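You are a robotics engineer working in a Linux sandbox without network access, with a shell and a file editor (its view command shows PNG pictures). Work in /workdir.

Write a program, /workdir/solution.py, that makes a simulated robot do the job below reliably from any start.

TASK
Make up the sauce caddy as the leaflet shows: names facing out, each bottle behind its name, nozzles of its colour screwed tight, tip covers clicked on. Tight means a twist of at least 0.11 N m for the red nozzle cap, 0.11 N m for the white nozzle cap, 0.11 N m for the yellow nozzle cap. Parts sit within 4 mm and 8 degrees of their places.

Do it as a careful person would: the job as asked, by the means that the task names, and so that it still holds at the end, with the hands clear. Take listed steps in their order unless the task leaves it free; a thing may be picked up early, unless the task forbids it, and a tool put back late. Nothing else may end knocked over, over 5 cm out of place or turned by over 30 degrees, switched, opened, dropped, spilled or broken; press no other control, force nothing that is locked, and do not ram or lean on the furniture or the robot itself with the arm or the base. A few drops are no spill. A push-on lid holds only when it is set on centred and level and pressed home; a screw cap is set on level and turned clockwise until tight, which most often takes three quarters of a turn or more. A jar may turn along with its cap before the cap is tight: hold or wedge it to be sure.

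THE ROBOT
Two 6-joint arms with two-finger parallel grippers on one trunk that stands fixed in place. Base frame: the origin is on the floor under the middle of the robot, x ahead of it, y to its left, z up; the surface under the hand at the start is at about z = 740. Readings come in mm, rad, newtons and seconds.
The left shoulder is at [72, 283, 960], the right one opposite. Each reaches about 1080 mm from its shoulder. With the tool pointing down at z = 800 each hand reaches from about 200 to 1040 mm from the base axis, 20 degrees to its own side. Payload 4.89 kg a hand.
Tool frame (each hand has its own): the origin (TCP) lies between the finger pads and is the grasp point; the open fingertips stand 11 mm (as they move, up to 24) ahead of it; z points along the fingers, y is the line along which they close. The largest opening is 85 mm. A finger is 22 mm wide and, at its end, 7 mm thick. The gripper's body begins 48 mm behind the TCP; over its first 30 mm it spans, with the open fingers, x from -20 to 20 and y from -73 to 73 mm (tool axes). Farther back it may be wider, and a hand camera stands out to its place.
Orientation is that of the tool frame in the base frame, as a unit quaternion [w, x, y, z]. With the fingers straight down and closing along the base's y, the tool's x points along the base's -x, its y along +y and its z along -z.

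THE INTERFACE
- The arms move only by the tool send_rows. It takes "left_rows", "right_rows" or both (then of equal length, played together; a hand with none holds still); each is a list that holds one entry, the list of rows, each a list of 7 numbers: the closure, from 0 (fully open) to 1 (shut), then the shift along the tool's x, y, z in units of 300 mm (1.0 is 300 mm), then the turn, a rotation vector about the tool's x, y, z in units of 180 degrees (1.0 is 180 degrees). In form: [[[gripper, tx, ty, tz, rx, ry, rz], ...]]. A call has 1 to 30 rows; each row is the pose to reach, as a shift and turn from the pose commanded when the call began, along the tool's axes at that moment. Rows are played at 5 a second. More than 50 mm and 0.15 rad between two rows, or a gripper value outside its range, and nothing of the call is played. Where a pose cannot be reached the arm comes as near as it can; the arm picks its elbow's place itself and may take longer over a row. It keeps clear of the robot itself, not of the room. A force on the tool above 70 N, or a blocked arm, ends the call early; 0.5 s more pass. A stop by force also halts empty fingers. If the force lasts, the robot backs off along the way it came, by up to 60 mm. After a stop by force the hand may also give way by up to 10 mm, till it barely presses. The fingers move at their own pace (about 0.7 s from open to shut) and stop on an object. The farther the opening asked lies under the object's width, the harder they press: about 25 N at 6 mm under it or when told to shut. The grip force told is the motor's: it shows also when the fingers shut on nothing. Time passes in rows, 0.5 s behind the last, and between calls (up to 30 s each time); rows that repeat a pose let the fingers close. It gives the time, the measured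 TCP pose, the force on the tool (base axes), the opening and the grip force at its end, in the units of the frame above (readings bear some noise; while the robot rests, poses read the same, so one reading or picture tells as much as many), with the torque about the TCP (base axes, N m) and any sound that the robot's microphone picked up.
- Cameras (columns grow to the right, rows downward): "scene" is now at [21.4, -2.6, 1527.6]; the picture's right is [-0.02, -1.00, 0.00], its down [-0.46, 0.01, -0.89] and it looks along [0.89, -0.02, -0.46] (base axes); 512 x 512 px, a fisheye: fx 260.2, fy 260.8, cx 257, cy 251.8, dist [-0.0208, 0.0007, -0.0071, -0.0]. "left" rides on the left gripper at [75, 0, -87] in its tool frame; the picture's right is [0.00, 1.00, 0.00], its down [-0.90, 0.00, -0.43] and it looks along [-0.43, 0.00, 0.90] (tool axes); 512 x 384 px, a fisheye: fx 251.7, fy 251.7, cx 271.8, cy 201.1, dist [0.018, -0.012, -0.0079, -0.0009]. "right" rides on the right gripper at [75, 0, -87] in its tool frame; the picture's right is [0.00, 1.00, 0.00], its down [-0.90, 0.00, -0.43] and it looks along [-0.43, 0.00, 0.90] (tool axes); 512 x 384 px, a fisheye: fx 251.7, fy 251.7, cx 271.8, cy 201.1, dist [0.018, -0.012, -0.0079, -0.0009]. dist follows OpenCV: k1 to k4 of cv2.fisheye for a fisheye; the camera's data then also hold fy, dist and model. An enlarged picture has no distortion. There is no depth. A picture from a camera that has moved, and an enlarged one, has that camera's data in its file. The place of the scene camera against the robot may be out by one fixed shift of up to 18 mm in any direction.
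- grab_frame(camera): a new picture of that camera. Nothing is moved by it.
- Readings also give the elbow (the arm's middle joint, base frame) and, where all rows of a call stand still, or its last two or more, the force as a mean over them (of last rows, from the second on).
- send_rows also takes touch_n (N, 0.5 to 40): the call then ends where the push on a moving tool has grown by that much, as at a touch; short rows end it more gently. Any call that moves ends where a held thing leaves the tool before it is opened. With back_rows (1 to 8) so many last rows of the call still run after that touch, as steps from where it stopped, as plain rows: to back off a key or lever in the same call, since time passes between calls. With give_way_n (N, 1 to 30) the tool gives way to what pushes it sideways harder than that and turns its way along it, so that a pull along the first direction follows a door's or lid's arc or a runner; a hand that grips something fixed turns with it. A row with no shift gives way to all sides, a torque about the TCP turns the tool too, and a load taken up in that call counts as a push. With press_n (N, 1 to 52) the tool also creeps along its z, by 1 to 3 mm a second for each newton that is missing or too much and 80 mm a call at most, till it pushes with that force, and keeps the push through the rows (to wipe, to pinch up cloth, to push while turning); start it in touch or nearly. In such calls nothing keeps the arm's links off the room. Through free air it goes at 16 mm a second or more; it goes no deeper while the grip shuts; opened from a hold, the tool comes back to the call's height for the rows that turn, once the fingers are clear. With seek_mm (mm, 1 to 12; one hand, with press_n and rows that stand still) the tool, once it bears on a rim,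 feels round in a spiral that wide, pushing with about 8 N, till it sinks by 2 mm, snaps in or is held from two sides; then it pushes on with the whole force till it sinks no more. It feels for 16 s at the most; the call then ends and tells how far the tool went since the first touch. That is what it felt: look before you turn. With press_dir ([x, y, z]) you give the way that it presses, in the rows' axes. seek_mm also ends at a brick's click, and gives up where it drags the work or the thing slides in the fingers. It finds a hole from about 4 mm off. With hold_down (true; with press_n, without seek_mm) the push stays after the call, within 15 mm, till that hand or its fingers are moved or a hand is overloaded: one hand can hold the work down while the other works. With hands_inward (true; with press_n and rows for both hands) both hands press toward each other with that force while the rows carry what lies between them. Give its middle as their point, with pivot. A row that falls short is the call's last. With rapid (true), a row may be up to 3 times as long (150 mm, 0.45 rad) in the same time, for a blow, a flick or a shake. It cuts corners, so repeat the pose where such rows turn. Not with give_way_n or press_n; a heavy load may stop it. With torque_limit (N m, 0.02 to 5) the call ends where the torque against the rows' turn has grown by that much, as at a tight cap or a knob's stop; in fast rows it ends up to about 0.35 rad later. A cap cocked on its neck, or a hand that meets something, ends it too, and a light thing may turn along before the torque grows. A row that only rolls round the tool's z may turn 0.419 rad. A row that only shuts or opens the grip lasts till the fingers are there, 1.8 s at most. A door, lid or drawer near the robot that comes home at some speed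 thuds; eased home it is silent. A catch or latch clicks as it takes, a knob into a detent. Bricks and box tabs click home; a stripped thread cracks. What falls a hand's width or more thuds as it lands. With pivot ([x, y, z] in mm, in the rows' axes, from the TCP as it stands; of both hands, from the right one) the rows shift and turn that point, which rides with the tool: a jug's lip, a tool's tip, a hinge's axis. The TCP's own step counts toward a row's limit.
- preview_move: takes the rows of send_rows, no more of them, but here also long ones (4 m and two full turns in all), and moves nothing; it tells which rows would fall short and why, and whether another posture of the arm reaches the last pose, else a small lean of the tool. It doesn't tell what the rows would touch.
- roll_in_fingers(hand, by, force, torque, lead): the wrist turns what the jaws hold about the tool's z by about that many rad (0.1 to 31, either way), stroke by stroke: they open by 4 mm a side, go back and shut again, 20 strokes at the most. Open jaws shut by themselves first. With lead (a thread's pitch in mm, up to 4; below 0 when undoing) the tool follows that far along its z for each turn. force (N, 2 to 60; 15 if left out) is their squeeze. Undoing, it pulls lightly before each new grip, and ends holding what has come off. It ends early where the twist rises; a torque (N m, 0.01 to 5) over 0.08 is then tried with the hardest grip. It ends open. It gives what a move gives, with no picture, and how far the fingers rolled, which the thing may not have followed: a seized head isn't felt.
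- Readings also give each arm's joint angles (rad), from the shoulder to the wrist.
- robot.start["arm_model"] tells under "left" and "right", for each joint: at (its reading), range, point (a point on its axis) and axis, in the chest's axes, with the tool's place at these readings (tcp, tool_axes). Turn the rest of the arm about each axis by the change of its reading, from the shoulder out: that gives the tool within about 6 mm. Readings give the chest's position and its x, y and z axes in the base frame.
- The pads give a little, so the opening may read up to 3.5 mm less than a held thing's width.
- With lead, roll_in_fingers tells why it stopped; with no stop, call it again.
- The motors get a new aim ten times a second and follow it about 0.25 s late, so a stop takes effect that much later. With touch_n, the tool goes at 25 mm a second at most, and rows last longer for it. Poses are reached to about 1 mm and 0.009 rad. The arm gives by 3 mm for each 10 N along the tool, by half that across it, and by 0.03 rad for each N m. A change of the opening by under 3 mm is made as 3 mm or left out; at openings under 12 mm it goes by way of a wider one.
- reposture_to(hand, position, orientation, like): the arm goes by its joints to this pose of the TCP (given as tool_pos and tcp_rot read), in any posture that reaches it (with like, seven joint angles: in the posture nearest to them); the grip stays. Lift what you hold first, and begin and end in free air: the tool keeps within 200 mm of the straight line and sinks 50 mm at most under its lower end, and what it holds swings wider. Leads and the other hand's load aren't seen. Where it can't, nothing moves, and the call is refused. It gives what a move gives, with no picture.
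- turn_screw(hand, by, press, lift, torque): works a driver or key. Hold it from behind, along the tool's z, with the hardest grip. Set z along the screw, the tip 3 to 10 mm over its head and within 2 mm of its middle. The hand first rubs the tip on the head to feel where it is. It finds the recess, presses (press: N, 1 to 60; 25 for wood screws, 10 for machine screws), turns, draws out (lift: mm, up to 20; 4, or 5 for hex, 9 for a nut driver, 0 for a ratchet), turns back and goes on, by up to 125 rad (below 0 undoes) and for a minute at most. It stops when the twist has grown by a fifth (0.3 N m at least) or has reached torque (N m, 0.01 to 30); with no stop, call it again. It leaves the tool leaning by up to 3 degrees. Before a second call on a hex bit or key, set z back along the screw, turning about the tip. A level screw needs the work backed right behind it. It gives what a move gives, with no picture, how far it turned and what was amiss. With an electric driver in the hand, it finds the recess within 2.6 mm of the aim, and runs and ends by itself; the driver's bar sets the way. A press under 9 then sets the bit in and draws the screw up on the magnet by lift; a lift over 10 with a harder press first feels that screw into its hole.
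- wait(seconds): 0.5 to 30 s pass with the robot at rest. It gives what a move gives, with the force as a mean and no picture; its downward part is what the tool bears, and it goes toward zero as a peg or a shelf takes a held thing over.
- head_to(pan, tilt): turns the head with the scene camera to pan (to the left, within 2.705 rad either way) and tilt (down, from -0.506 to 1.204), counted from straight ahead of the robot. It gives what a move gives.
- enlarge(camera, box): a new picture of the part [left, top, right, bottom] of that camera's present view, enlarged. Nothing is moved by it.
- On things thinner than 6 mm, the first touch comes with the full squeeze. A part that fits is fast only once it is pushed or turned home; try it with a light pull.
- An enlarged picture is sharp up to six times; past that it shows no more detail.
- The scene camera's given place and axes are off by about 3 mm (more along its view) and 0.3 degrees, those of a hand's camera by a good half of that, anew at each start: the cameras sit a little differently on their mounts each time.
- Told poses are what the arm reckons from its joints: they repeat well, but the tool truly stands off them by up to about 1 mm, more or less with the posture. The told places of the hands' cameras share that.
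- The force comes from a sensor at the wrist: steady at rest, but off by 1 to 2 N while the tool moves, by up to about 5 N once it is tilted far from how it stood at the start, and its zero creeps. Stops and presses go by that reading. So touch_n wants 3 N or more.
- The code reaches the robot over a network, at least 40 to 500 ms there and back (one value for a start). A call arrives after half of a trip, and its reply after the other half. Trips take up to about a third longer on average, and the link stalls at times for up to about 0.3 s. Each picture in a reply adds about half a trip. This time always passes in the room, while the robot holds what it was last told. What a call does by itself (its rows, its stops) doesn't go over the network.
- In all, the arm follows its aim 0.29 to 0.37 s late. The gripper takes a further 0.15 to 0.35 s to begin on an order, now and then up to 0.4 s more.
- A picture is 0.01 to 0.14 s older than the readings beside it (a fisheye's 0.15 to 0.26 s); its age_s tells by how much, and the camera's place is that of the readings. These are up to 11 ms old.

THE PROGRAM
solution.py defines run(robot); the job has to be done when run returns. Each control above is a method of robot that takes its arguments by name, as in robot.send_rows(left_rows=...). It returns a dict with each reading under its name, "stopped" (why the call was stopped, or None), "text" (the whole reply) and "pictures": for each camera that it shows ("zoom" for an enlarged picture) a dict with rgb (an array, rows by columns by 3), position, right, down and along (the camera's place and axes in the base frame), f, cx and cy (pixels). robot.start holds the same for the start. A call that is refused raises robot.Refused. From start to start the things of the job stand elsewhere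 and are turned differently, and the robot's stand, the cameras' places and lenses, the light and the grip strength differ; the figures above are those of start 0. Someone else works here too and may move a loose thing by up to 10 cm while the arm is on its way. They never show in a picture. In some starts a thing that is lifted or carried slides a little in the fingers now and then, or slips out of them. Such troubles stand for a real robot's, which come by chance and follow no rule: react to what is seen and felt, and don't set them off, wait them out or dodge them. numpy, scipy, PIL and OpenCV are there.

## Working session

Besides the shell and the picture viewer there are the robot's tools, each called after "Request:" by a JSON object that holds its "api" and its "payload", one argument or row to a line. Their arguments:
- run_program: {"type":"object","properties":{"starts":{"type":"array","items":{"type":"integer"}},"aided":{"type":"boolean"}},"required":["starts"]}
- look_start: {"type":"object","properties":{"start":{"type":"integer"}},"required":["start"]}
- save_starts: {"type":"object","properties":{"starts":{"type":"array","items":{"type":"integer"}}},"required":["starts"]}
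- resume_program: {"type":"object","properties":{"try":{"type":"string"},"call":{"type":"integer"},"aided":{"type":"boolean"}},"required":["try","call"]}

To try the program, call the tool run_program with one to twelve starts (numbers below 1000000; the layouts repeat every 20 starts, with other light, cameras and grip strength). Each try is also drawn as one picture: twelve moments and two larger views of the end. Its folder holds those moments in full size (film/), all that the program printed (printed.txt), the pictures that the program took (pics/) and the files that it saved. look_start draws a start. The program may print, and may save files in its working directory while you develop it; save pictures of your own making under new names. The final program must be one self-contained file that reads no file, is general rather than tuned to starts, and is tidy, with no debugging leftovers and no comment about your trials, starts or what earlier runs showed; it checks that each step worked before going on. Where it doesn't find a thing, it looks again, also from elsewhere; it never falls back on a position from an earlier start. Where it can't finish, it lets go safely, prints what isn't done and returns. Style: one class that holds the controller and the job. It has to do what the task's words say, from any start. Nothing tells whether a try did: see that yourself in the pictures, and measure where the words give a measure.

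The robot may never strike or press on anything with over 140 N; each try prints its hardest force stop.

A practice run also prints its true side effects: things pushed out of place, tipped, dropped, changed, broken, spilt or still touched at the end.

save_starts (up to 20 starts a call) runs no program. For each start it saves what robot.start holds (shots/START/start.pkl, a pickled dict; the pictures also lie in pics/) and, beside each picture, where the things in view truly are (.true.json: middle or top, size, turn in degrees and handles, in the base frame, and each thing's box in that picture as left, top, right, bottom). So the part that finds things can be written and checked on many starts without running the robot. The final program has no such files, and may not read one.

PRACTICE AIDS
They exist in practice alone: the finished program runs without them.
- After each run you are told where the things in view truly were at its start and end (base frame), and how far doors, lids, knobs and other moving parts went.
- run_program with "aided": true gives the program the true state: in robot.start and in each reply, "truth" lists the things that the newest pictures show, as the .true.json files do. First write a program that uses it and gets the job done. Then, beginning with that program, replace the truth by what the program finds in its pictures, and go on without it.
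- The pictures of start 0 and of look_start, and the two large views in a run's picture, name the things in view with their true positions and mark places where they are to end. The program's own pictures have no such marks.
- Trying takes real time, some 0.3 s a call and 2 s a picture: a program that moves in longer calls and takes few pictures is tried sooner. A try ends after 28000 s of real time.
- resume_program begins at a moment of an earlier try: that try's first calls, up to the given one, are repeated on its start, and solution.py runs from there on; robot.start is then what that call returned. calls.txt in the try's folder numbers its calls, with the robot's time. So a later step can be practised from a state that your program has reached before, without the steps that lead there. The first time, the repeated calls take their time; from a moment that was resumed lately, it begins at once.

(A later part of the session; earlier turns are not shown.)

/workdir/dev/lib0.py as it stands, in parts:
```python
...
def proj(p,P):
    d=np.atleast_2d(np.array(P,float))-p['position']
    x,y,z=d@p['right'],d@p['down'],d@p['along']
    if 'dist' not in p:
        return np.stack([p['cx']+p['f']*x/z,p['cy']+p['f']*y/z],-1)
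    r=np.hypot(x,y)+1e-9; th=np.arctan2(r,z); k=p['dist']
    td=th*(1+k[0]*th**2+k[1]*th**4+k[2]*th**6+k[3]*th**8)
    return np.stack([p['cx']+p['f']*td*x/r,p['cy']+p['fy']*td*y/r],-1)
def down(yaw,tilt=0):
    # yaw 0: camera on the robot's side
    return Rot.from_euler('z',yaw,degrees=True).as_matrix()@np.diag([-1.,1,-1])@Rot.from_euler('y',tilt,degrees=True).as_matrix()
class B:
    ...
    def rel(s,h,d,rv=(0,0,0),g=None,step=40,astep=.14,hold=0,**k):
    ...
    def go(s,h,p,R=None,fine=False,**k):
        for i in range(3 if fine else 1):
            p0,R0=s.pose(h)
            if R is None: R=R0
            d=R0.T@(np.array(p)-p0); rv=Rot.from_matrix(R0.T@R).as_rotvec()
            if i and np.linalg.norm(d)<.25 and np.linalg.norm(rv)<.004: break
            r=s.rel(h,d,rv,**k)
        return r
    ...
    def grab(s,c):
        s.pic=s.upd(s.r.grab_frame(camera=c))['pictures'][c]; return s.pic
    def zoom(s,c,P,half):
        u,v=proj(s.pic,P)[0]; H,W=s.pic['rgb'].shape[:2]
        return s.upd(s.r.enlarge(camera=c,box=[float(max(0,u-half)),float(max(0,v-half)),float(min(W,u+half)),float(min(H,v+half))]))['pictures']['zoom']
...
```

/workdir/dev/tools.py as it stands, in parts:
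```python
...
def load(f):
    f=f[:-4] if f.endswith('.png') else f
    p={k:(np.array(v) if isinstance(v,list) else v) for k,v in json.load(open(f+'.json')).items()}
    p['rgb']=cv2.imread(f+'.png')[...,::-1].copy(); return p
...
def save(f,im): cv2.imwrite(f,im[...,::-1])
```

View /workdir/v/m.png

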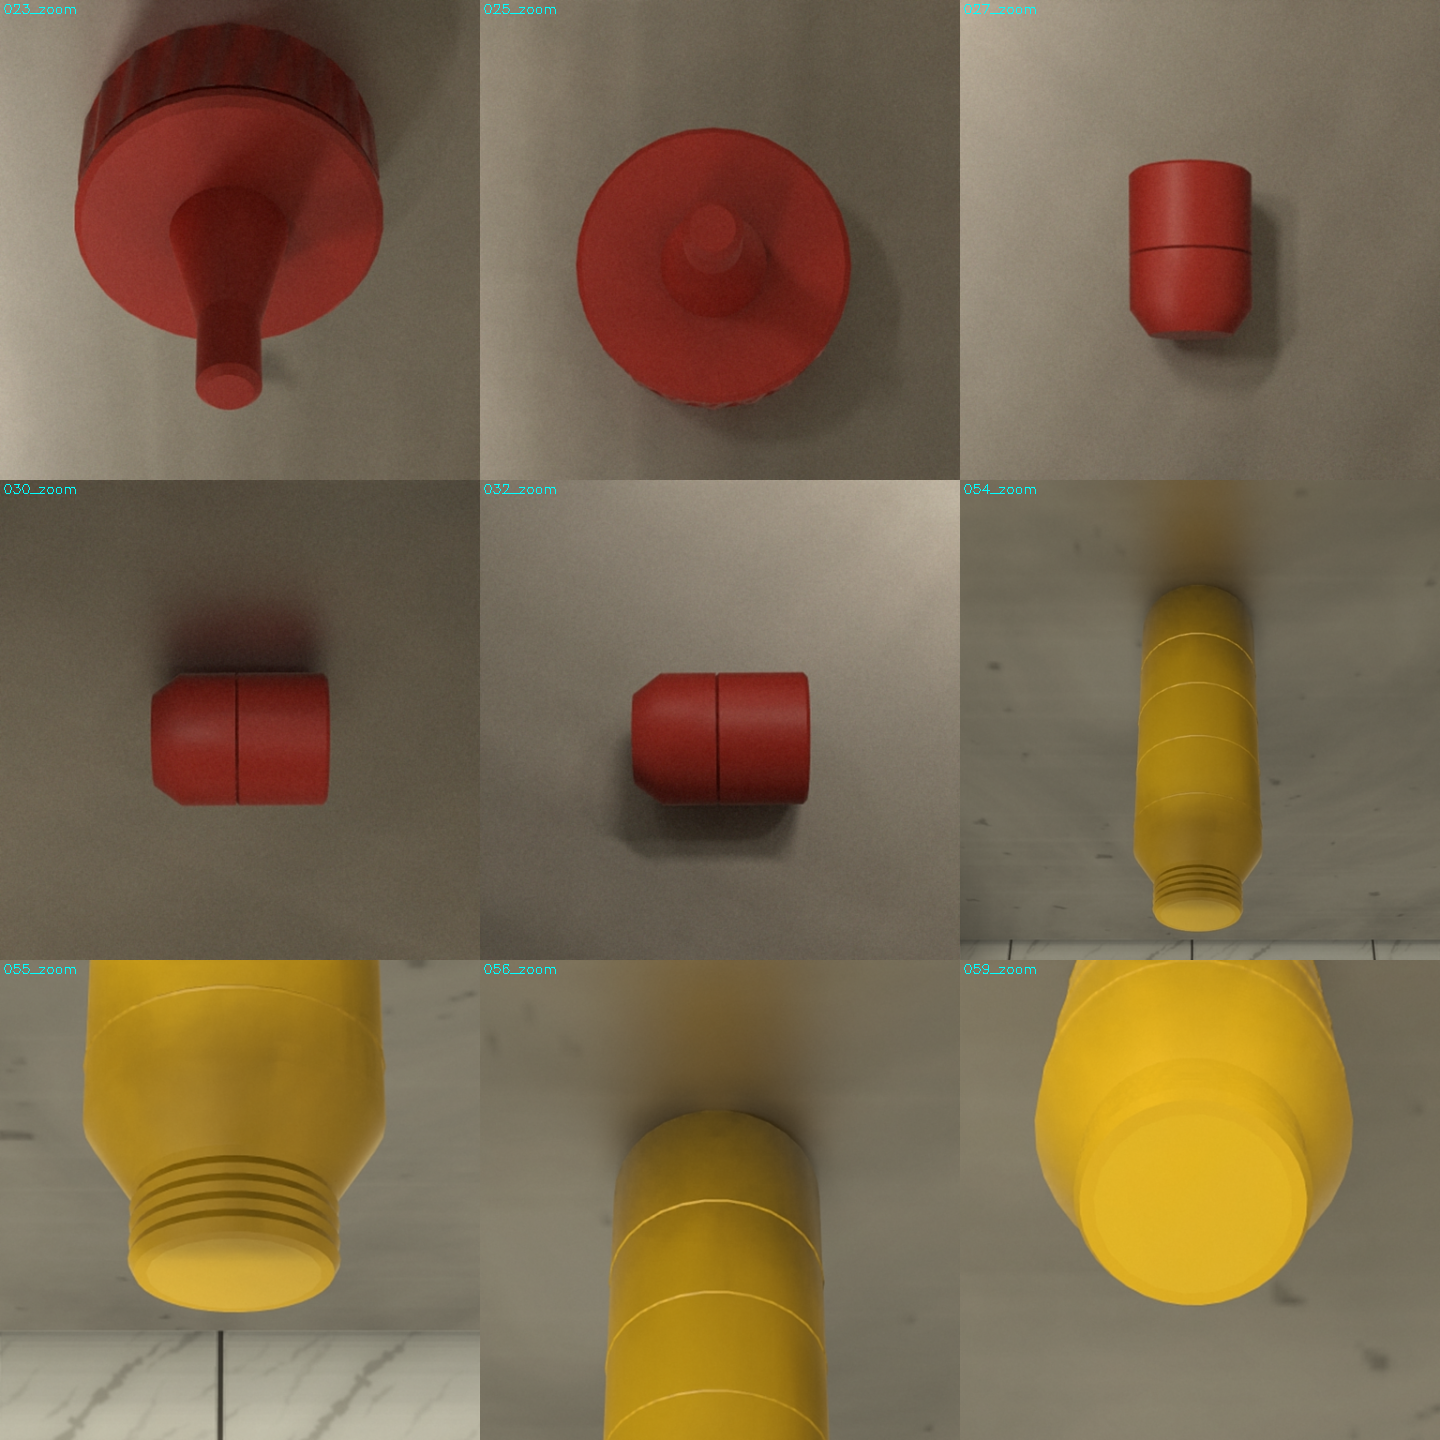

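```bash
cd /workdir; cat > dev/cal.py <<'E'
import sys,glob; sys.path.insert(0,'dev')
from tools import *
from scipy.optimize import least_squares
from scipy.spatial.transform import Rotation as Rot
from scipy.ndimage import map_coordinates
D='runs/004_start3/pics/'
Z=sorted(glob.glob(D+'*zoom.png'))
def adj(p,e):
    A=np.array([p['right'],p['down'],p['along']]).T
    q=dict(p); q['position']=p['position']+A@e[:3]; A=A@Rot.from_rotvec(e[3:6]).as_matrix()
    q['right'],q['down'],q['along']=A.T; q['f']=p['f']*(1+e[6]); return q
def search(p,P,T,reach):
    uv=proj(p,P); t=proj(p,P+.2*T)-uv; t/=np.linalg.norm(t,axis=1,keepdims=True); n=np.stack([-t[:,1],t[:,0]],1)
    o=np.arange(-reach-1,reach+1.01,.5)
    S=(uv[:,None]+n[:,None]*o[None,:,None]).astype(np.float32)
    pr=cv2.remap(p['f32'],S[...,0],S[...,1],cv2.INTER_LINEAR)
    g=np.linalg.norm(pr[:,4:]-pr[:,:-4],axis=2); o=o[2:-2]
    i=np.clip(g.argmax(1),1,len(o)-2); k=np.arange(len(i))
    a,b,c=g[k,i-1],g[k,i],g[k,i+1]; s=o[i]+.5*np.clip(.5*(a-c)/np.minimum(a-2*b+c,-1e-6),-1,1)
    ok=(b>10)&(uv>5).all(1)&(uv<506).all(1)
    return uv+n*s[:,None],n,ok
th=np.linspace(0,2*np.pi,48,endpoint=False)
def model(g):
    L,W,pitch,r,hy=g
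    P=[];T=[];K=[]
    for i in (-1,0,1):
        P.append(np.stack([i*pitch+r*np.cos(th),hy+r*np.sin(th),0*th],1)); T.append(np.stack([-np.sin(th),np.cos(th),0*th],1)); K+=[0]*48
    s=np.linspace(-.9,.9,30)
    for sg in (-1,1):
        P.append(np.stack([s*L,sg*W+0*s,0*s],1)); T.append(np.tile([1.,0,0],(30,1))); K+=[2+sg]*30
        P.append(np.stack([sg*L+0*s,s*W,0*s],1)); T.append(np.tile([0,1.,0],(30,1))); K+=[3+sg]*30
    return np.vstack(P),np.vstack(T),np.array(K)
pics=[load(f) for f in Z[:7]+Z[12:19]]; who=[0]*7+[1]*7
for p in pics: p['f32']=cv2.GaussianBlur(p['rgb'].astype(np.float32),(0,0),.8)
def world(x,P): return P@Rot.from_euler('z',x[3]).as_matrix().T+x[:3]
x=np.r_[631,-2.3,789,np.radians(-94),115,40,71,26,0,np.zeros(14),np.zeros(3)]
USEF=float(sys.argv[1])
for reach in (12,6,3,3,2):
    obs=[]
    P,T,K=model(x[4:9]); Pw=world(x,P); Tw=world(x,T)-x[:3]
    for p,w in zip(pics,who):
        uv,n,ok=search(adj(p,x[9+7*w:16+7*w]),Pw+w*x[23:26],Tw,reach)
        cl=(p['position']-x[:3])@Rot.from_euler('z',x[3]).as_matrix()
        vis=np.array([True,cl[1]>-40,cl[0]>-115,cl[1]<40,cl[0]<115])[K]
        obs.append((uv,n,ok&vis))
    def res(x,sep=False):
        Pw=world(x,model(x[4:9])[0])
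        r=[((proj(adj(p,x[9+7*w:16+7*w]),Pw+w*x[23:26])-uv)*n).sum(1)[ok] for p,w,(uv,n,ok) in zip(pics,who,obs)]
        if sep: return r
        return np.concatenate(r+[x[[15,22]]*USEF,x[23:26]*.3])
    x=least_squares(res,x,loss='cauchy',f_scale=.5,x_scale='jac').x
np.set_printoptions(precision=3,suppress=True,linewidth=150)
print('pose',x[:3],np.degrees(x[3]),'geom',x[4:9],'armoff',x[23:])
for w in (0,1): print('cam',x[9+7*w:12+7*w],np.degrees(x[12+7*w:15+7*w]),x[15+7*w])
print([round(float(np.median(np.abs(r))),2) for r in res(x,True)])
# per-picture pose residual
for p,w,(uv,n,ok) in zip(pics,who,obs):
    q=adj(p,x[9+7*w:16+7*w]); P=model(x[4:9])[0]
    d=least_squares(lambda d:((proj(q,world(x[:4]+d,P)+w*x[23:26])-uv)*n).sum(1)[ok],np.zeros(4),loss='cauchy',f_scale=.5).x
    print(w,d[:3],np.degrees(d[3]).round(3))
np.save('dev/cal3.npy',x)
E
python3 dev/cal.py 1; python3 dev/cal.py 100000
```

```text
pose [630.339  -1.024 788.041] -94.7051511342734 geom [113.891  39.541  71.397  25.586  -0.031] armoff [ 0.391 -0.487  1.391]
cam [ 1.604  0.145 -2.502] [ 0.319 -0.173  0.419] 0.005271968197806276
cam [ 1.09  -0.852  2.784] [ 0.102 -0.04   0.327] 0.0031601025044644625
[0.3, 0.38, 0.51, 0.46, 0.18, 0.19, 0.24, 0.14, 0.13, 0.11, 0.17, 0.09, 0.14, 0.23]
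0 [0.197 0.14  0.08 ] -0.039
0 [0.137 0.465 0.654] 0.014
0 [ 0.435 -0.178  0.083] -0.107
0 [-0.321  0.142  0.524] 0.009
0 [-0.138 -0.067  0.215] 0.01
0 [-0.044  0.022 -0.514] 0.03
0 [ 0.09  -0.148 -0.224] -0.063
1 [ 0.175 -0.031 -0.052] 0.017
1 [0.014 0.064 0.183] 0.013
1 [ 0.01  -0.008  0.058] -0.028
1 [-0.005  0.091  0.481] 0.022
1 [ 0.038 -0.041 -0.106] 0.012
1 [ 0.001  0.035 -0.217] 0.031
1 [ 0.04  -0.056 -0.31 ] -0.128
pose [630.315  -1.01  788.098] -94.71183523053433 geom [114.28   39.674  71.647  25.675  -0.04 ] armoff [ 0.427 -0.497  1.379]
cam [ 1.407 -0.017 -2.053] [ 0.263 -0.144  0.433] 3.5948997339599406e-08
cam [ 1.077 -0.815  2.594] [ 0.076 -0.038  0.335] 2.5623707697746885e-08
[0.27, 0.35, 0.56, 0.46, 0.16, 0.21, 0.26, 0.13, 0.14, 0.13, 0.16, 0.09, 0.13, 0.23]
0 [0.179 0.128 0.11 ] -0.044
0 [0.127 0.416 0.573] 0.01
0 [ 0.538 -0.143 -0.046] -0.119
0 [-0.323  0.126  0.571] 0.012
0 [-0.131 -0.055  0.266] 0.014
0 [-0.042  0.008 -0.567] 0.025
0 [ 0.058 -0.159 -0.217] -0.071
1 [ 0.153 -0.027 -0.026] 0.014
1 [0.02  0.058 0.238] 0.012
1 [0.024 0.015 0.025] -0.027
1 [-0.014  0.082  0.474] 0.023
1 [ 0.037 -0.048 -0.131] 0.014
1 [ 0.017  0.021 -0.219] 0.029
1 [ 0.007 -0.049 -0.303] -0.13
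```

```bash
cd /workdir; python3 - <<'E'
import pickle,numpy as np
from scipy.spatial.transform import Rotation as Rot
np.set_printoptions(precision=2,suppress=True,linewidth=200)
for i in range(0,20,2):
    s=pickle.load(open(f'shots/{i}/start.pkl','rb'))
    o=[]
    for h in ('left','right'):
        q=s[h+'_tcp_rot']; R=Rot.from_quat(q[1:]+q[:1]).as_matrix(); p=s['pictures'][h]
        o+=[R.T@(p['position']-s[h+'_tool_pos']),R.T@p['along'],p['f'],p['cx'],p['cy'],s[h+'_grip_width'],p['rgb'].shape[:2]]
    print(i,*o,s['pictures']['scene']['f'])
import sys; sys.path.insert(0,'dev')
from tools import *
p=load('runs/003_start3/pics/007_zoom')
save('v/m.png',np.hstack([cv2.resize(np.clip(p['rgb'][300:512,a:a+140]*1.8,0,255).astype(np.uint8),None,fx=3,fy=3,interpolation=cv2.INTER_CUBIC) for a in (0,372)]))
E
```

```text
0 [ 75.   -0.3 -87.1] [-0.43 -0.    0.9 ] 251.7 271.8 201.1 85.1 (384, 512) [ 75.3  -0.7 -86.8] [-0.43 -0.    0.9 ] 251.7 271.8 201.1 85.1 (384, 512) 260.2
2 [ 74.73   0.27 -87.05] [-0.43 -0.    0.9 ] 251.7 271.8 201.1 85.1 (384, 512) [ 75.1    0.63 -86.4 ] [-0.43  0.    0.9 ] 251.7 271.8 201.1 85.1 (384, 512) 260.2
4 [ 74.8   -0.35 -87.2 ] [-0.43  0.    0.9 ] 251.7 271.8 201.1 85.0 (384, 512) [ 74.4   -0.02 -86.9 ] [-0.43  0.    0.9 ] 251.7 271.8 201.1 85.0 (384, 512) 260.2
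6 [ 75.17   0.25 -86.95] [-0.43  0.    0.9 ] 251.7 271.8 201.1 85.2 (384, 512) [ 75.1    0.75 -86.5 ] [-0.43 -0.    0.9 ] 251.7 271.8 201.1 85.2 (384, 512) 260.2
8 [ 75.3    0.15 -87.3 ] [-0.43 -0.    0.9 ] 251.7 271.8 201.1 85.2 (384, 512) [ 75.77   0.25 -86.25] [-0.43  0.    0.9 ] 251.7 271.8 201.1 85.2 (384, 512) 260.2
10 [ 75.5  -0.2 -87.2] [-0.43  0.    0.9 ] 251.7 271.8 201.1 85.1 (384, 512) [ 75.23  -0.45 -86.65] [-0.43  0.    0.9 ] 251.7 271.8 201.1 85.1 (384, 512) 260.2
12 [ 75.4   0.2 -87.1] [-0.43 -0.    0.9 ] 251.7 271.8 201.1 85.2 (384, 512) [ 76.1   0.5 -86.4] [-0.43 -0.    0.9 ] 251.7 271.8 201.1 85.2 (384, 512) 260.2
14 [ 74.97  -0.08 -87.15] [-0.43  0.    0.9 ] 251.7 271.8 201.1 85.3 (384, 512) [ 74.3    0.13 -86.5 ] [-0.43  0.    0.9 ] 251.7 271.8 201.1 85.3 (384, 512) 260.2
16 [ 74.6  -0.1 -87. ] [-0.43  0.    0.9 ] 251.7 271.8 201.1 85.1 (384, 512) [ 74.43   0.42 -86.75] [-0.43  0.    0.9 ] 251.7 271.8 201.1 85.1 (384, 512) 260.2
18 [ 75.2    0.27 -87.1 ] [-0.43 -0.    0.9 ] 251.7 271.8 201.1 85.0 (384, 512) [ 75.4   -0.35 -86.9 ] [-0.43  0.    0.9 ] 251.7 271.8 201.1 85.0 (384, 512) 260.2
```

View /workdir/v/m.png

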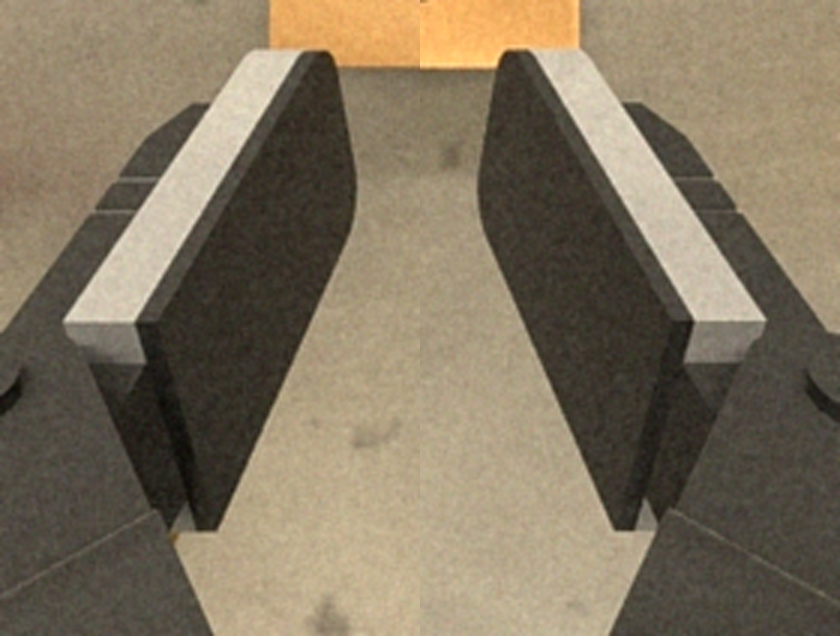

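```bash
cd /workdir; cat > dev/logwrap.py <<'E'
import pickle as _pk
class _Log:
    def __init__(s,r):
        s._r=r; s.start=r.start; s.Refused=r.Refused; s.log=[('start',{},s._slim(r.start))]
    def _slim(s,r):
        o=dict(r); o['pictures']={c:{k:v for k,v in p.items() if k!='rgb'} for c,p in r.get('pictures',{}).items()}; return o
    def __getattr__(s,n):
        f=getattr(s._r,n)
        def g(**k):
            try: r=f(**k)
            except s.Refused as e:
                print('REFUSED',n,e); raise
            s.log.append((n,k,s._slim(r))); return r
        return g
_run=run
def run(robot):
    L=_Log(robot)
    try: _run(L)
    finally: _pk.dump(L.log,open('log.pkl','wb'))
E
cat > dev/e3.py <<'E'
def run(robot):
    b=B(robot)
    b.go('left',[450,650,1120],down(0),hold=1); b.go('right',[450,-650,1120],down(0),hold=1)
    robot.head_to(pan=0,tilt=.82)
    p=b.grab('scene')
    for x in (-175,0):
        robot.enlarge(camera='scene',box=[p['cx']+x-2,p['cy']-85,p['cx']+x+177,p['cy']+94])
    for h in ('left','right'):
        robot.enlarge(camera=h,box=[152,143,392,383])
        b.rel(h,[0,0,0])
E
cat dev/lib0.py dev/e3.py dev/logwrap.py > solution.py
```

```text
(no output)
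```

Request:
{"api": "run_program", "payload": {
  "starts": [0,1,2,3,4,5,6,7,8,9],
  "aided": true
}}

```text
start 0: the program ran to its end; ended at 11 s after 10 calls; force stops 0; side effects: none; picture: runs/005_start0/film.png
truly, at the start (base frame, mm): sauce caddy middle [645.0, 13.0, 764.0], turned 104.0 degrees; name strip middle [761.0, -265.0, 775.0], turned -90.0 degrees; red sauce bottle middle [534.0, 394.0, 811.0], turned 9.0 degrees; white sauce bottle middle [514.0, 145.0, 811.0], turned -60.0 degrees; yellow sauce bottle middle [606.0, 227.0, 811.0], turned -88.0 degrees; red nozzle cap middle [828.0, -220.0, 763.0], turned 165.0 degrees; red tip cover middle [619.0, -336.0, 747.0], turned -99.0 degrees; white nozzle cap middle [468.0, -283.0, 763.0], turned 70.0 degrees; white tip cover middle [607.0, -186.0, 749.0], turned -63.0 degrees; yellow nozzle cap middle [627.0, -444.0, 763.0], turned -140.0 degrees; yellow tip cover middle [566.0, -264.0, 747.0], turned 87.0 degrees; drying rest middle [761.0, -265.0, 753.0], turned -90.0 degrees; leaflet middle [987.0, -292.0, 873.0], turned -95.0 degrees
truly, at the end (base frame, mm): sauce caddy middle [645.0, 13.0, 764.0], turned 104.0 degrees; name strip middle [761.0, -265.0, 775.0], turned -90.0 degrees; red sauce bottle middle [534.0, 394.0, 811.0], turned 9.0 degrees; white sauce bottle middle [514.0, 145.0, 811.0], turned -60.0 degrees; yellow sauce bottle middle [606.0, 227.0, 811.0], turned -88.0 degrees; red nozzle cap middle [828.0, -220.0, 763.0], turned 165.0 degrees; red tip cover middle [619.0, -336.0, 747.0], turned -99.0 degrees; white nozzle cap middle [468.0, -283.0, 763.0], turned 70.0 degrees; white tip cover middle [607.0, -186.0, 749.0], turned -63.0 degrees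; yellow nozzle cap middle [627.0, -444.0, 763.0], turned -140.0 degrees; yellow tip cover middle [566.0, -264.0, 747.0], turned 87.0 degrees

start 1: the program ran to its end; ended at 11 s after 10 calls; force stops 0; side effects: none; picture: runs/005_start1/film.png
truly, at the start (base frame, mm): sauce caddy middle [721.0, -146.0, 764.0], turned 92.0 degrees; name strip middle [800.0, -347.0, 775.0], turned -91.0 degrees; red sauce bottle middle [819.0, 242.0, 811.0], turned -141.0 degrees; white sauce bottle middle [768.0, 103.0, 811.0], turned -53.0 degrees; yellow sauce bottle middle [593.0, 173.0, 811.0], turned -60.0 degrees; red nozzle cap middle [591.0, -145.0, 763.0], turned 180.0 degrees; red tip cover middle [752.0, -536.0, 747.0], turned -21.0 degrees; white nozzle cap middle [634.0, -374.0, 763.0], turned -48.0 degrees; white tip cover middle [656.0, -296.0, 747.0], turned -125.0 degrees; yellow nozzle cap middle [567.0, -19.0, 763.0], turned 118.0 degrees; yellow tip cover middle [723.0, -430.0, 747.0], turned -113.0 degrees; drying rest middle [800.0, -347.0, 753.0], turned -91.0 degrees
truly, at the end (base frame, mm): sauce caddy middle [721.0, -146.0, 764.0], turned 92.0 degrees; name strip middle [800.0, -347.0, 775.0], turned -91.0 degrees; red sauce bottle middle [819.0, 242.0, 811.0], turned -141.0 degrees; white sauce bottle middle [768.0, 103.0, 811.0], turned -53.0 degrees; yellow sauce bottle middle [593.0, 173.0, 811.0], turned -60.0 degrees; red nozzle cap middle [591.0, -145.0, 763.0], turned 180.0 degrees; red tip cover middle [752.0, -536.0, 747.0], turned -21.0 degrees; white nozzle cap middle [634.0, -374.0, 763.0], turned -48.0 degrees; white tip cover middle [656.0, -296.0, 747.0], turned -125.0 degrees; yellow nozzle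 cap middle [567.0, -19.0, 763.0], turned 118.0 degrees; yellow tip cover middle [723.0, -430.0, 747.0], turned -113.0 degrees

start 2: the program ran to its end; ended at 10 s after 10 calls; force stops 0; side effects: none; picture: runs/005_start2/film.png
truly, at the start (base frame, mm): sauce caddy middle [622.0, -74.0, 764.0], turned -80.0 degrees; name strip middle [759.0, -326.0, 775.0], turned -96.0 degrees; red sauce bottle middle [500.0, 344.0, 811.0], turned 36.0 degrees; white sauce bottle middle [750.0, 102.0, 811.0], turned 7.0 degrees; yellow sauce bottle middle [598.0, 277.0, 811.0], turned -111.0 degrees; red nozzle cap middle [483.0, -236.0, 763.0], turned -45.0 degrees; red tip cover middle [733.0, -472.0, 747.0], turned 21.0 degrees; white nozzle cap middle [742.0, -113.0, 763.0], turned 4.0 degrees; white tip cover middle [767.0, -195.0, 747.0], turned -139.0 degrees; yellow nozzle cap middle [597.0, -310.0, 763.0], turned -98.0 degrees; yellow tip cover middle [675.0, -293.0, 749.0], turned -107.0 degrees; drying rest middle [759.0, -326.0, 753.0], turned -96.0 degrees; leaflet middle [943.0, -405.0, 873.0], turned -85.0 degrees
truly, at the end (base frame, mm): sauce caddy middle [622.0, -74.0, 764.0], turned -80.0 degrees; name strip middle [759.0, -326.0, 775.0], turned -96.0 degrees; red sauce bottle middle [500.0, 344.0, 811.0], turned 36.0 degrees; white sauce bottle middle [750.0, 102.0, 811.0], turned 7.0 degrees; yellow sauce bottle middle [598.0, 277.0, 811.0], turned -111.0 degrees; red nozzle cap middle [483.0, -236.0, 763.0], turned -45.0 degrees; red tip cover middle [733.0, -472.0, 747.0], turned 21.0 degrees; white nozzle cap middle [742.0, -113.0, 763.0], turned 4.0 degrees; white tip cover middle [767.0, -195.0, 747.0],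 turned -139.0 degrees; yellow nozzle cap middle [597.0, -310.0, 763.0], turned -98.0 degrees; yellow tip cover middle [675.0, -293.0, 749.0], turned -107.0 degrees

start 3: the program ran to its end; ended at 10 s after 10 calls; force stops 0; side effects: none; picture: runs/005_start3/film.png
truly, at the start (base frame, mm): sauce caddy middle [626.0, -2.0, 764.0], turned -94.0 degrees; name strip middle [711.0, -317.0, 775.0], turned -89.0 degrees; red sauce bottle middle [606.0, 443.0, 811.0], turned 31.0 degrees; white sauce bottle middle [477.0, 114.0, 811.0], turned 0.0 degrees; yellow sauce bottle middle [744.0, 308.0, 811.0], turned -96.0 degrees; red nozzle cap middle [439.0, -397.0, 763.0], turned -45.0 degrees; red tip cover middle [522.0, -376.0, 747.0], turned -63.0 degrees; white nozzle cap middle [437.0, -7.0, 763.0], turned 31.0 degrees; white tip cover middle [572.0, -194.0, 747.0], turned -54.0 degrees; yellow nozzle cap middle [783.0, -191.0, 763.0], turned 135.0 degrees; yellow tip cover middle [651.0, -276.0, 747.0], turned -96.0 degrees; drying rest middle [711.0, -317.0, 753.0], turned -89.0 degrees; leaflet middle [985.0, -181.0, 873.0], turned -90.0 degrees
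truly, at the end (base frame, mm): sauce caddy middle [626.0, -2.0, 764.0], turned -94.0 degrees; name strip middle [711.0, -317.0, 775.0], turned -89.0 degrees; red sauce bottle middle [606.0, 443.0, 811.0], turned 31.0 degrees; white sauce bottle middle [477.0, 114.0, 811.0], turned 0.0 degrees; yellow sauce bottle middle [744.0, 308.0, 811.0], turned -96.0 degrees; red nozzle cap middle [439.0, -397.0, 763.0], turned -45.0 degrees; red tip cover middle [522.0, -376.0, 747.0], turned -63.0 degrees; white nozzle cap middle [437.0, -7.0, 763.0], turned 31.0 degrees; white tip cover middle [572.0, -194.0, 747.0], turned -54.0 degrees; yellow nozzle cap middle [783.0, -191.0, 763.0], turned 135.0 degrees; yellow tip cover middle [651.0, -276.0, 747.0], turned -96.0 degrees

start 4: the program ran to its end; ended at 10 s after 10 calls; force stops 0; side effects: none; picture: runs/005_start4/film.png
truly, at the start (base frame, mm): sauce caddy middle [714.0, -58.0, 764.0], turned -87.0 degrees; name strip middle [736.0, -371.0, 775.0], turned -90.0 degrees; red sauce bottle middle [851.0, 410.0, 811.0], turned -135.0 degrees; white sauce bottle middle [640.0, 137.0, 811.0], turned -71.0 degrees; yellow sauce bottle middle [884.0, 156.0, 811.0], turned -135.0 degrees; red nozzle cap middle [892.0, -304.0, 763.0], turned 47.0 degrees; red tip cover middle [674.0, -502.0, 747.0], turned -42.0 degrees; white nozzle cap middle [904.0, -119.0, 763.0], turned 74.0 degrees; white tip cover middle [801.0, -170.0, 747.0], turned 60.0 degrees; yellow nozzle cap middle [620.0, -295.0, 763.0], turned 81.0 degrees; yellow tip cover middle [832.0, -324.0, 747.0], turned 84.0 degrees; drying rest middle [736.0, -371.0, 753.0], turned -90.0 degrees; leaflet middle [1082.0, -261.0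, 873.0], turned -90.0 degrees
truly, at the end (base frame, mm): sauce caddy middle [714.0, -58.0, 764.0], turned -87.0 degrees; name strip middle [736.0, -371.0, 775.0], turned -90.0 degrees; red sauce bottle middle [851.0, 410.0, 811.0], turned -135.0 degrees; white sauce bottle middle [640.0, 137.0, 811.0], turned -71.0 degrees; yellow sauce bottle middle [884.0, 156.0, 811.0], turned -135.0 degrees; red nozzle cap middle [892.0, -304.0, 763.0], turned 47.0 degrees; red tip cover middle [674.0, -502.0, 747.0], turned -42.0 degrees; white nozzle cap middle [904.0, -119.0, 763.0], turned 74.0 degrees; white tip cover middle [801.0, -170.0, 747.0], turned 60.0 degrees; yellow nozzle cap middle [620.0, -295.0, 763.0], turned 81.0 degrees; yellow tip cover middle [832.0, -324.0, 747.0], turned 84.0 degrees

start 5: the program ran to its end; ended at 13 s after 10 calls; force stops 0; side effects: none; picture: runs/005_start5/film.png
truly, at the start (base frame, mm): sauce caddy middle [807.0, -92.0, 764.0], turned -87.0 degrees; name strip middle [898.0, -371.0, 775.0], turned -90.0 degrees; red sauce bottle middle [676.0, 278.0, 811.0], turned 172.0 degrees; white sauce bottle middle [911.0, 27.0, 811.0], turned -118.0 degrees; yellow sauce bottle middle [665.0, 183.0, 811.0], turned 150.0 degrees; red nozzle cap middle [649.0, -260.0, 763.0], turned -97.0 degrees; red tip cover middle [781.0, -476.0, 749.0], turned -69.0 degrees; white nozzle cap middle [609.0, -496.0, 763.0], turned 159.0 degrees; white tip cover middle [738.0, -245.0, 747.0], turned -4.0 degrees; yellow nozzle cap middle [923.0, -92.0, 763.0], turned 77.0 degrees; yellow tip cover middle [824.0, -406.0, 747.0], turned 173.0 degrees; drying rest middle [898.0, -371.0, 753.0], turned -90.0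 degrees
truly, at the end (base frame, mm): sauce caddy middle [807.0, -92.0, 764.0], turned -87.0 degrees; name strip middle [898.0, -371.0, 775.0], turned -90.0 degrees; red sauce bottle middle [676.0, 278.0, 811.0], turned 172.0 degrees; white sauce bottle middle [911.0, 27.0, 811.0], turned -118.0 degrees; yellow sauce bottle middle [665.0, 183.0, 811.0], turned 150.0 degrees; red nozzle cap middle [649.0, -260.0, 763.0], turned -97.0 degrees; red tip cover middle [781.0, -476.0, 749.0], turned -69.0 degrees; white nozzle cap middle [609.0, -496.0, 763.0], turned 159.0 degrees; white tip cover middle [738.0, -245.0, 747.0], turned -4.0 degrees; yellow nozzle cap middle [923.0, -92.0, 763.0], turned 77.0 degrees; yellow tip cover middle [824.0, -406.0, 747.0], turned 173.0 degrees

start 6: the program ran to its end; ended at 12 s after 10 calls; force stops 0; side effects: none; picture: runs/005_start6/film.png
truly, at the start (base frame, mm): sauce caddy middle [718.0, 106.0, 764.0], turned -85.0 degrees; name strip middle [894.0, -154.0, 775.0], turned -103.0 degrees; red sauce bottle middle [758.0, 480.0, 811.0], turned -167.0 degrees; white sauce bottle middle [663.0, 277.0, 811.0], turned 135.0 degrees; yellow sauce bottle middle [858.0, 295.0, 811.0], turned -65.0 degrees; red nozzle cap middle [720.0, -93.0, 763.0], turned -58.0 degrees; red tip cover middle [808.0, -194.0, 747.0], turned 44.0 degrees; white nozzle cap middle [742.0, -241.0, 763.0], turned -45.0 degrees; white tip cover middle [816.0, -97.0, 747.0], turned 22.0 degrees; yellow nozzle cap middle [926.0, 156.0, 763.0], turned 164.0 degrees; yellow tip cover middle [715.0, -178.0, 747.0], turned 160.0 degrees; drying rest middle [894.0, -154.0, 753.0], turned -103.0 degrees
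truly, at the end (base frame, mm): sauce caddy middle [718.0, 106.0, 764.0], turned -85.0 degrees; name strip middle [894.0, -154.0, 775.0], turned -103.0 degrees; red sauce bottle middle [758.0, 480.0, 811.0], turned -167.0 degrees; white sauce bottle middle [663.0, 277.0, 811.0], turned 135.0 degrees; yellow sauce bottle middle [858.0, 295.0, 811.0], turned -65.0 degrees; red nozzle cap middle [720.0, -93.0, 763.0], turned -58.0 degrees; red tip cover middle [808.0, -194.0, 747.0], turned 44.0 degrees; white nozzle cap middle [742.0, -241.0, 763.0], turned -45.0 degrees; white tip cover middle [816.0, -97.0, 747.0], turned 22.0 degrees; yellow nozzle cap middle [926.0, 156.0, 763.0], turned 164.0 degrees; yellow tip cover middle [715.0, -178.0, 747.0], turned 160.0 degrees

start 7: the program ran to its end; ended at 11 s after 10 calls; force stops 0; side effects: none; picture: runs/005_start7/film.png
truly, at the start (base frame, mm): sauce caddy middle [653.0, 103.0, 764.0], turned -97.0 degrees; name strip middle [799.0, -62.0, 775.0], turned -85.0 degrees; red sauce bottle middle [763.0, 458.0, 811.0], turned 132.0 degrees; white sauce bottle middle [562.0, 329.0, 811.0], turned -100.0 degrees; yellow sauce bottle middle [687.0, 344.0, 811.0], turned -22.0 degrees; red nozzle cap middle [478.0, 101.0, 763.0], turned -67.0 degrees; red tip cover middle [763.0, -263.0, 747.0], turned -74.0 degrees; white nozzle cap middle [625.0, -144.0, 763.0], turned -100.0 degrees; white tip cover middle [555.0, 48.0, 747.0], turned 147.0 degrees; yellow nozzle cap middle [565.0, -74.0, 763.0], turned -131.0 degrees; yellow tip cover middle [599.0, -208.0, 749.0], turned -110.0 degrees; drying rest middle [799.0, -62.0, 753.0], turned -85.0 degrees
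truly, at the end (base frame, mm): sauce caddy middle [653.0, 103.0, 764.0], turned -97.0 degrees; name strip middle [799.0, -62.0, 775.0], turned -85.0 degrees; red sauce bottle middle [763.0, 458.0, 811.0], turned 132.0 degrees; white sauce bottle middle [562.0, 329.0, 811.0], turned -100.0 degrees; yellow sauce bottle middle [687.0, 344.0, 811.0], turned -22.0 degrees; red nozzle cap middle [478.0, 101.0, 763.0], turned -67.0 degrees; red tip cover middle [763.0, -263.0, 747.0], turned -74.0 degrees; white nozzle cap middle [625.0, -144.0, 763.0], turned -100.0 degrees; white tip cover middle [555.0, 48.0, 747.0], turned 147.0 degrees; yellow nozzle cap middle [565.0, -74.0, 763.0], turned -131.0 degrees; yellow tip cover middle [599.0, -208.0, 749.0], turned -110.0 degrees

start 8: the program ran to its end; ended at 11 s after 10 calls; force stops 0; side effects: none; picture: runs/005_start8/film.png
truly, at the start (base frame, mm): sauce caddy middle [778.0, 88.0, 764.0], turned 7.0 degrees; name strip middle [866.0, -183.0, 775.0], turned -96.0 degrees; red sauce bottle middle [654.0, 495.0, 811.0], turned -96.0 degrees; white sauce bottle middle [857.0, 248.0, 811.0], turned -89.0 degrees; yellow sauce bottle middle [689.0, 350.0, 811.0], turned -119.0 degrees; red nozzle cap middle [671.0, -36.0, 763.0], turned 174.0 degrees; red tip cover middle [820.0, -353.0, 747.0], turned 77.0 degrees; white nozzle cap middle [619.0, -234.0, 763.0], turned 15.0 degrees; white tip cover middle [806.0, -87.0, 749.0], turned -117.0 degrees; yellow nozzle cap middle [530.0, -190.0, 763.0], turned -101.0 degrees; yellow tip cover middle [764.0, -103.0, 747.0], turned 136.0 degrees; drying rest middle [866.0, -183.0, 753.0], turned -96.0 degrees
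truly, at the end (base frame, mm): sauce caddy middle [778.0, 88.0, 764.0], turned 7.0 degrees; name strip middle [866.0, -183.0, 775.0], turned -96.0 degrees; red sauce bottle middle [654.0, 495.0, 811.0], turned -96.0 degrees; white sauce bottle middle [857.0, 248.0, 811.0], turned -89.0 degrees; yellow sauce bottle middle [689.0, 350.0, 811.0], turned -119.0 degrees; red nozzle cap middle [671.0, -36.0, 763.0], turned 174.0 degrees; red tip cover middle [820.0, -353.0, 747.0], turned 77.0 degrees; white nozzle cap middle [619.0, -234.0, 763.0], turned 15.0 degrees; white tip cover middle [806.0, -87.0, 749.0], turned -117.0 degrees; yellow nozzle cap middle [530.0, -190.0, 763.0], turned -101.0 degrees; yellow tip cover middle [764.0, -103.0, 747.0], turned 136.0 degrees

start 9: the program ran to its end; ended at 11 s after 10 calls; force stops 0; side effects: none; picture: runs/005_start9/film.png
truly, at the start (base frame, mm): sauce caddy middle [659.0, 18.0, 764.0], turned -121.0 degrees; name strip middle [822.0, -205.0, 775.0], turned -85.0 degrees; red sauce bottle middle [602.0, 495.0, 811.0], turned 10.0 degrees; white sauce bottle middle [759.0, 274.0, 811.0], turned -117.0 degrees; yellow sauce bottle middle [596.0, 255.0, 811.0], turned 2.0 degrees; red nozzle cap middle [526.0, -172.0, 763.0], turned 42.0 degrees; red tip cover middle [709.0, -397.0, 747.0], turned 97.0 degrees; white nozzle cap middle [617.0, -226.0, 763.0], turned 82.0 degrees; white tip cover middle [696.0, -172.0, 747.0], turned -35.0 degrees; yellow nozzle cap middle [838.0, 21.0, 763.0], turned -66.0 degrees; yellow tip cover middle [761.0, -266.0, 747.0], turned 9.0 degrees; drying rest middle [822.0, -205.0, 753.0], turned -85.0 degrees
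truly, at the end (base frame, mm): sauce caddy middle [659.0, 18.0, 764.0], turned -121.0 degrees; name strip middle [822.0, -205.0, 775.0], turned -85.0 degrees; red sauce bottle middle [602.0, 495.0, 811.0], turned 10.0 degrees; white sauce bottle middle [759.0, 274.0, 811.0], turned -117.0 degrees; yellow sauce bottle middle [596.0, 255.0, 811.0], turned 2.0 degrees; red nozzle cap middle [526.0, -172.0, 763.0], turned 42.0 degrees; red tip cover middle [709.0, -397.0, 747.0], turned 97.0 degrees; white nozzle cap middle [617.0, -226.0, 763.0], turned 82.0 degrees; white tip cover middle [696.0, -172.0, 747.0], turned -35.0 degrees; yellow nozzle cap middle [838.0, 21.0, 763.0], turned -66.0 degrees; yellow tip cover middle [761.0, -266.0, 747.0], turned 9.0 degrees
```

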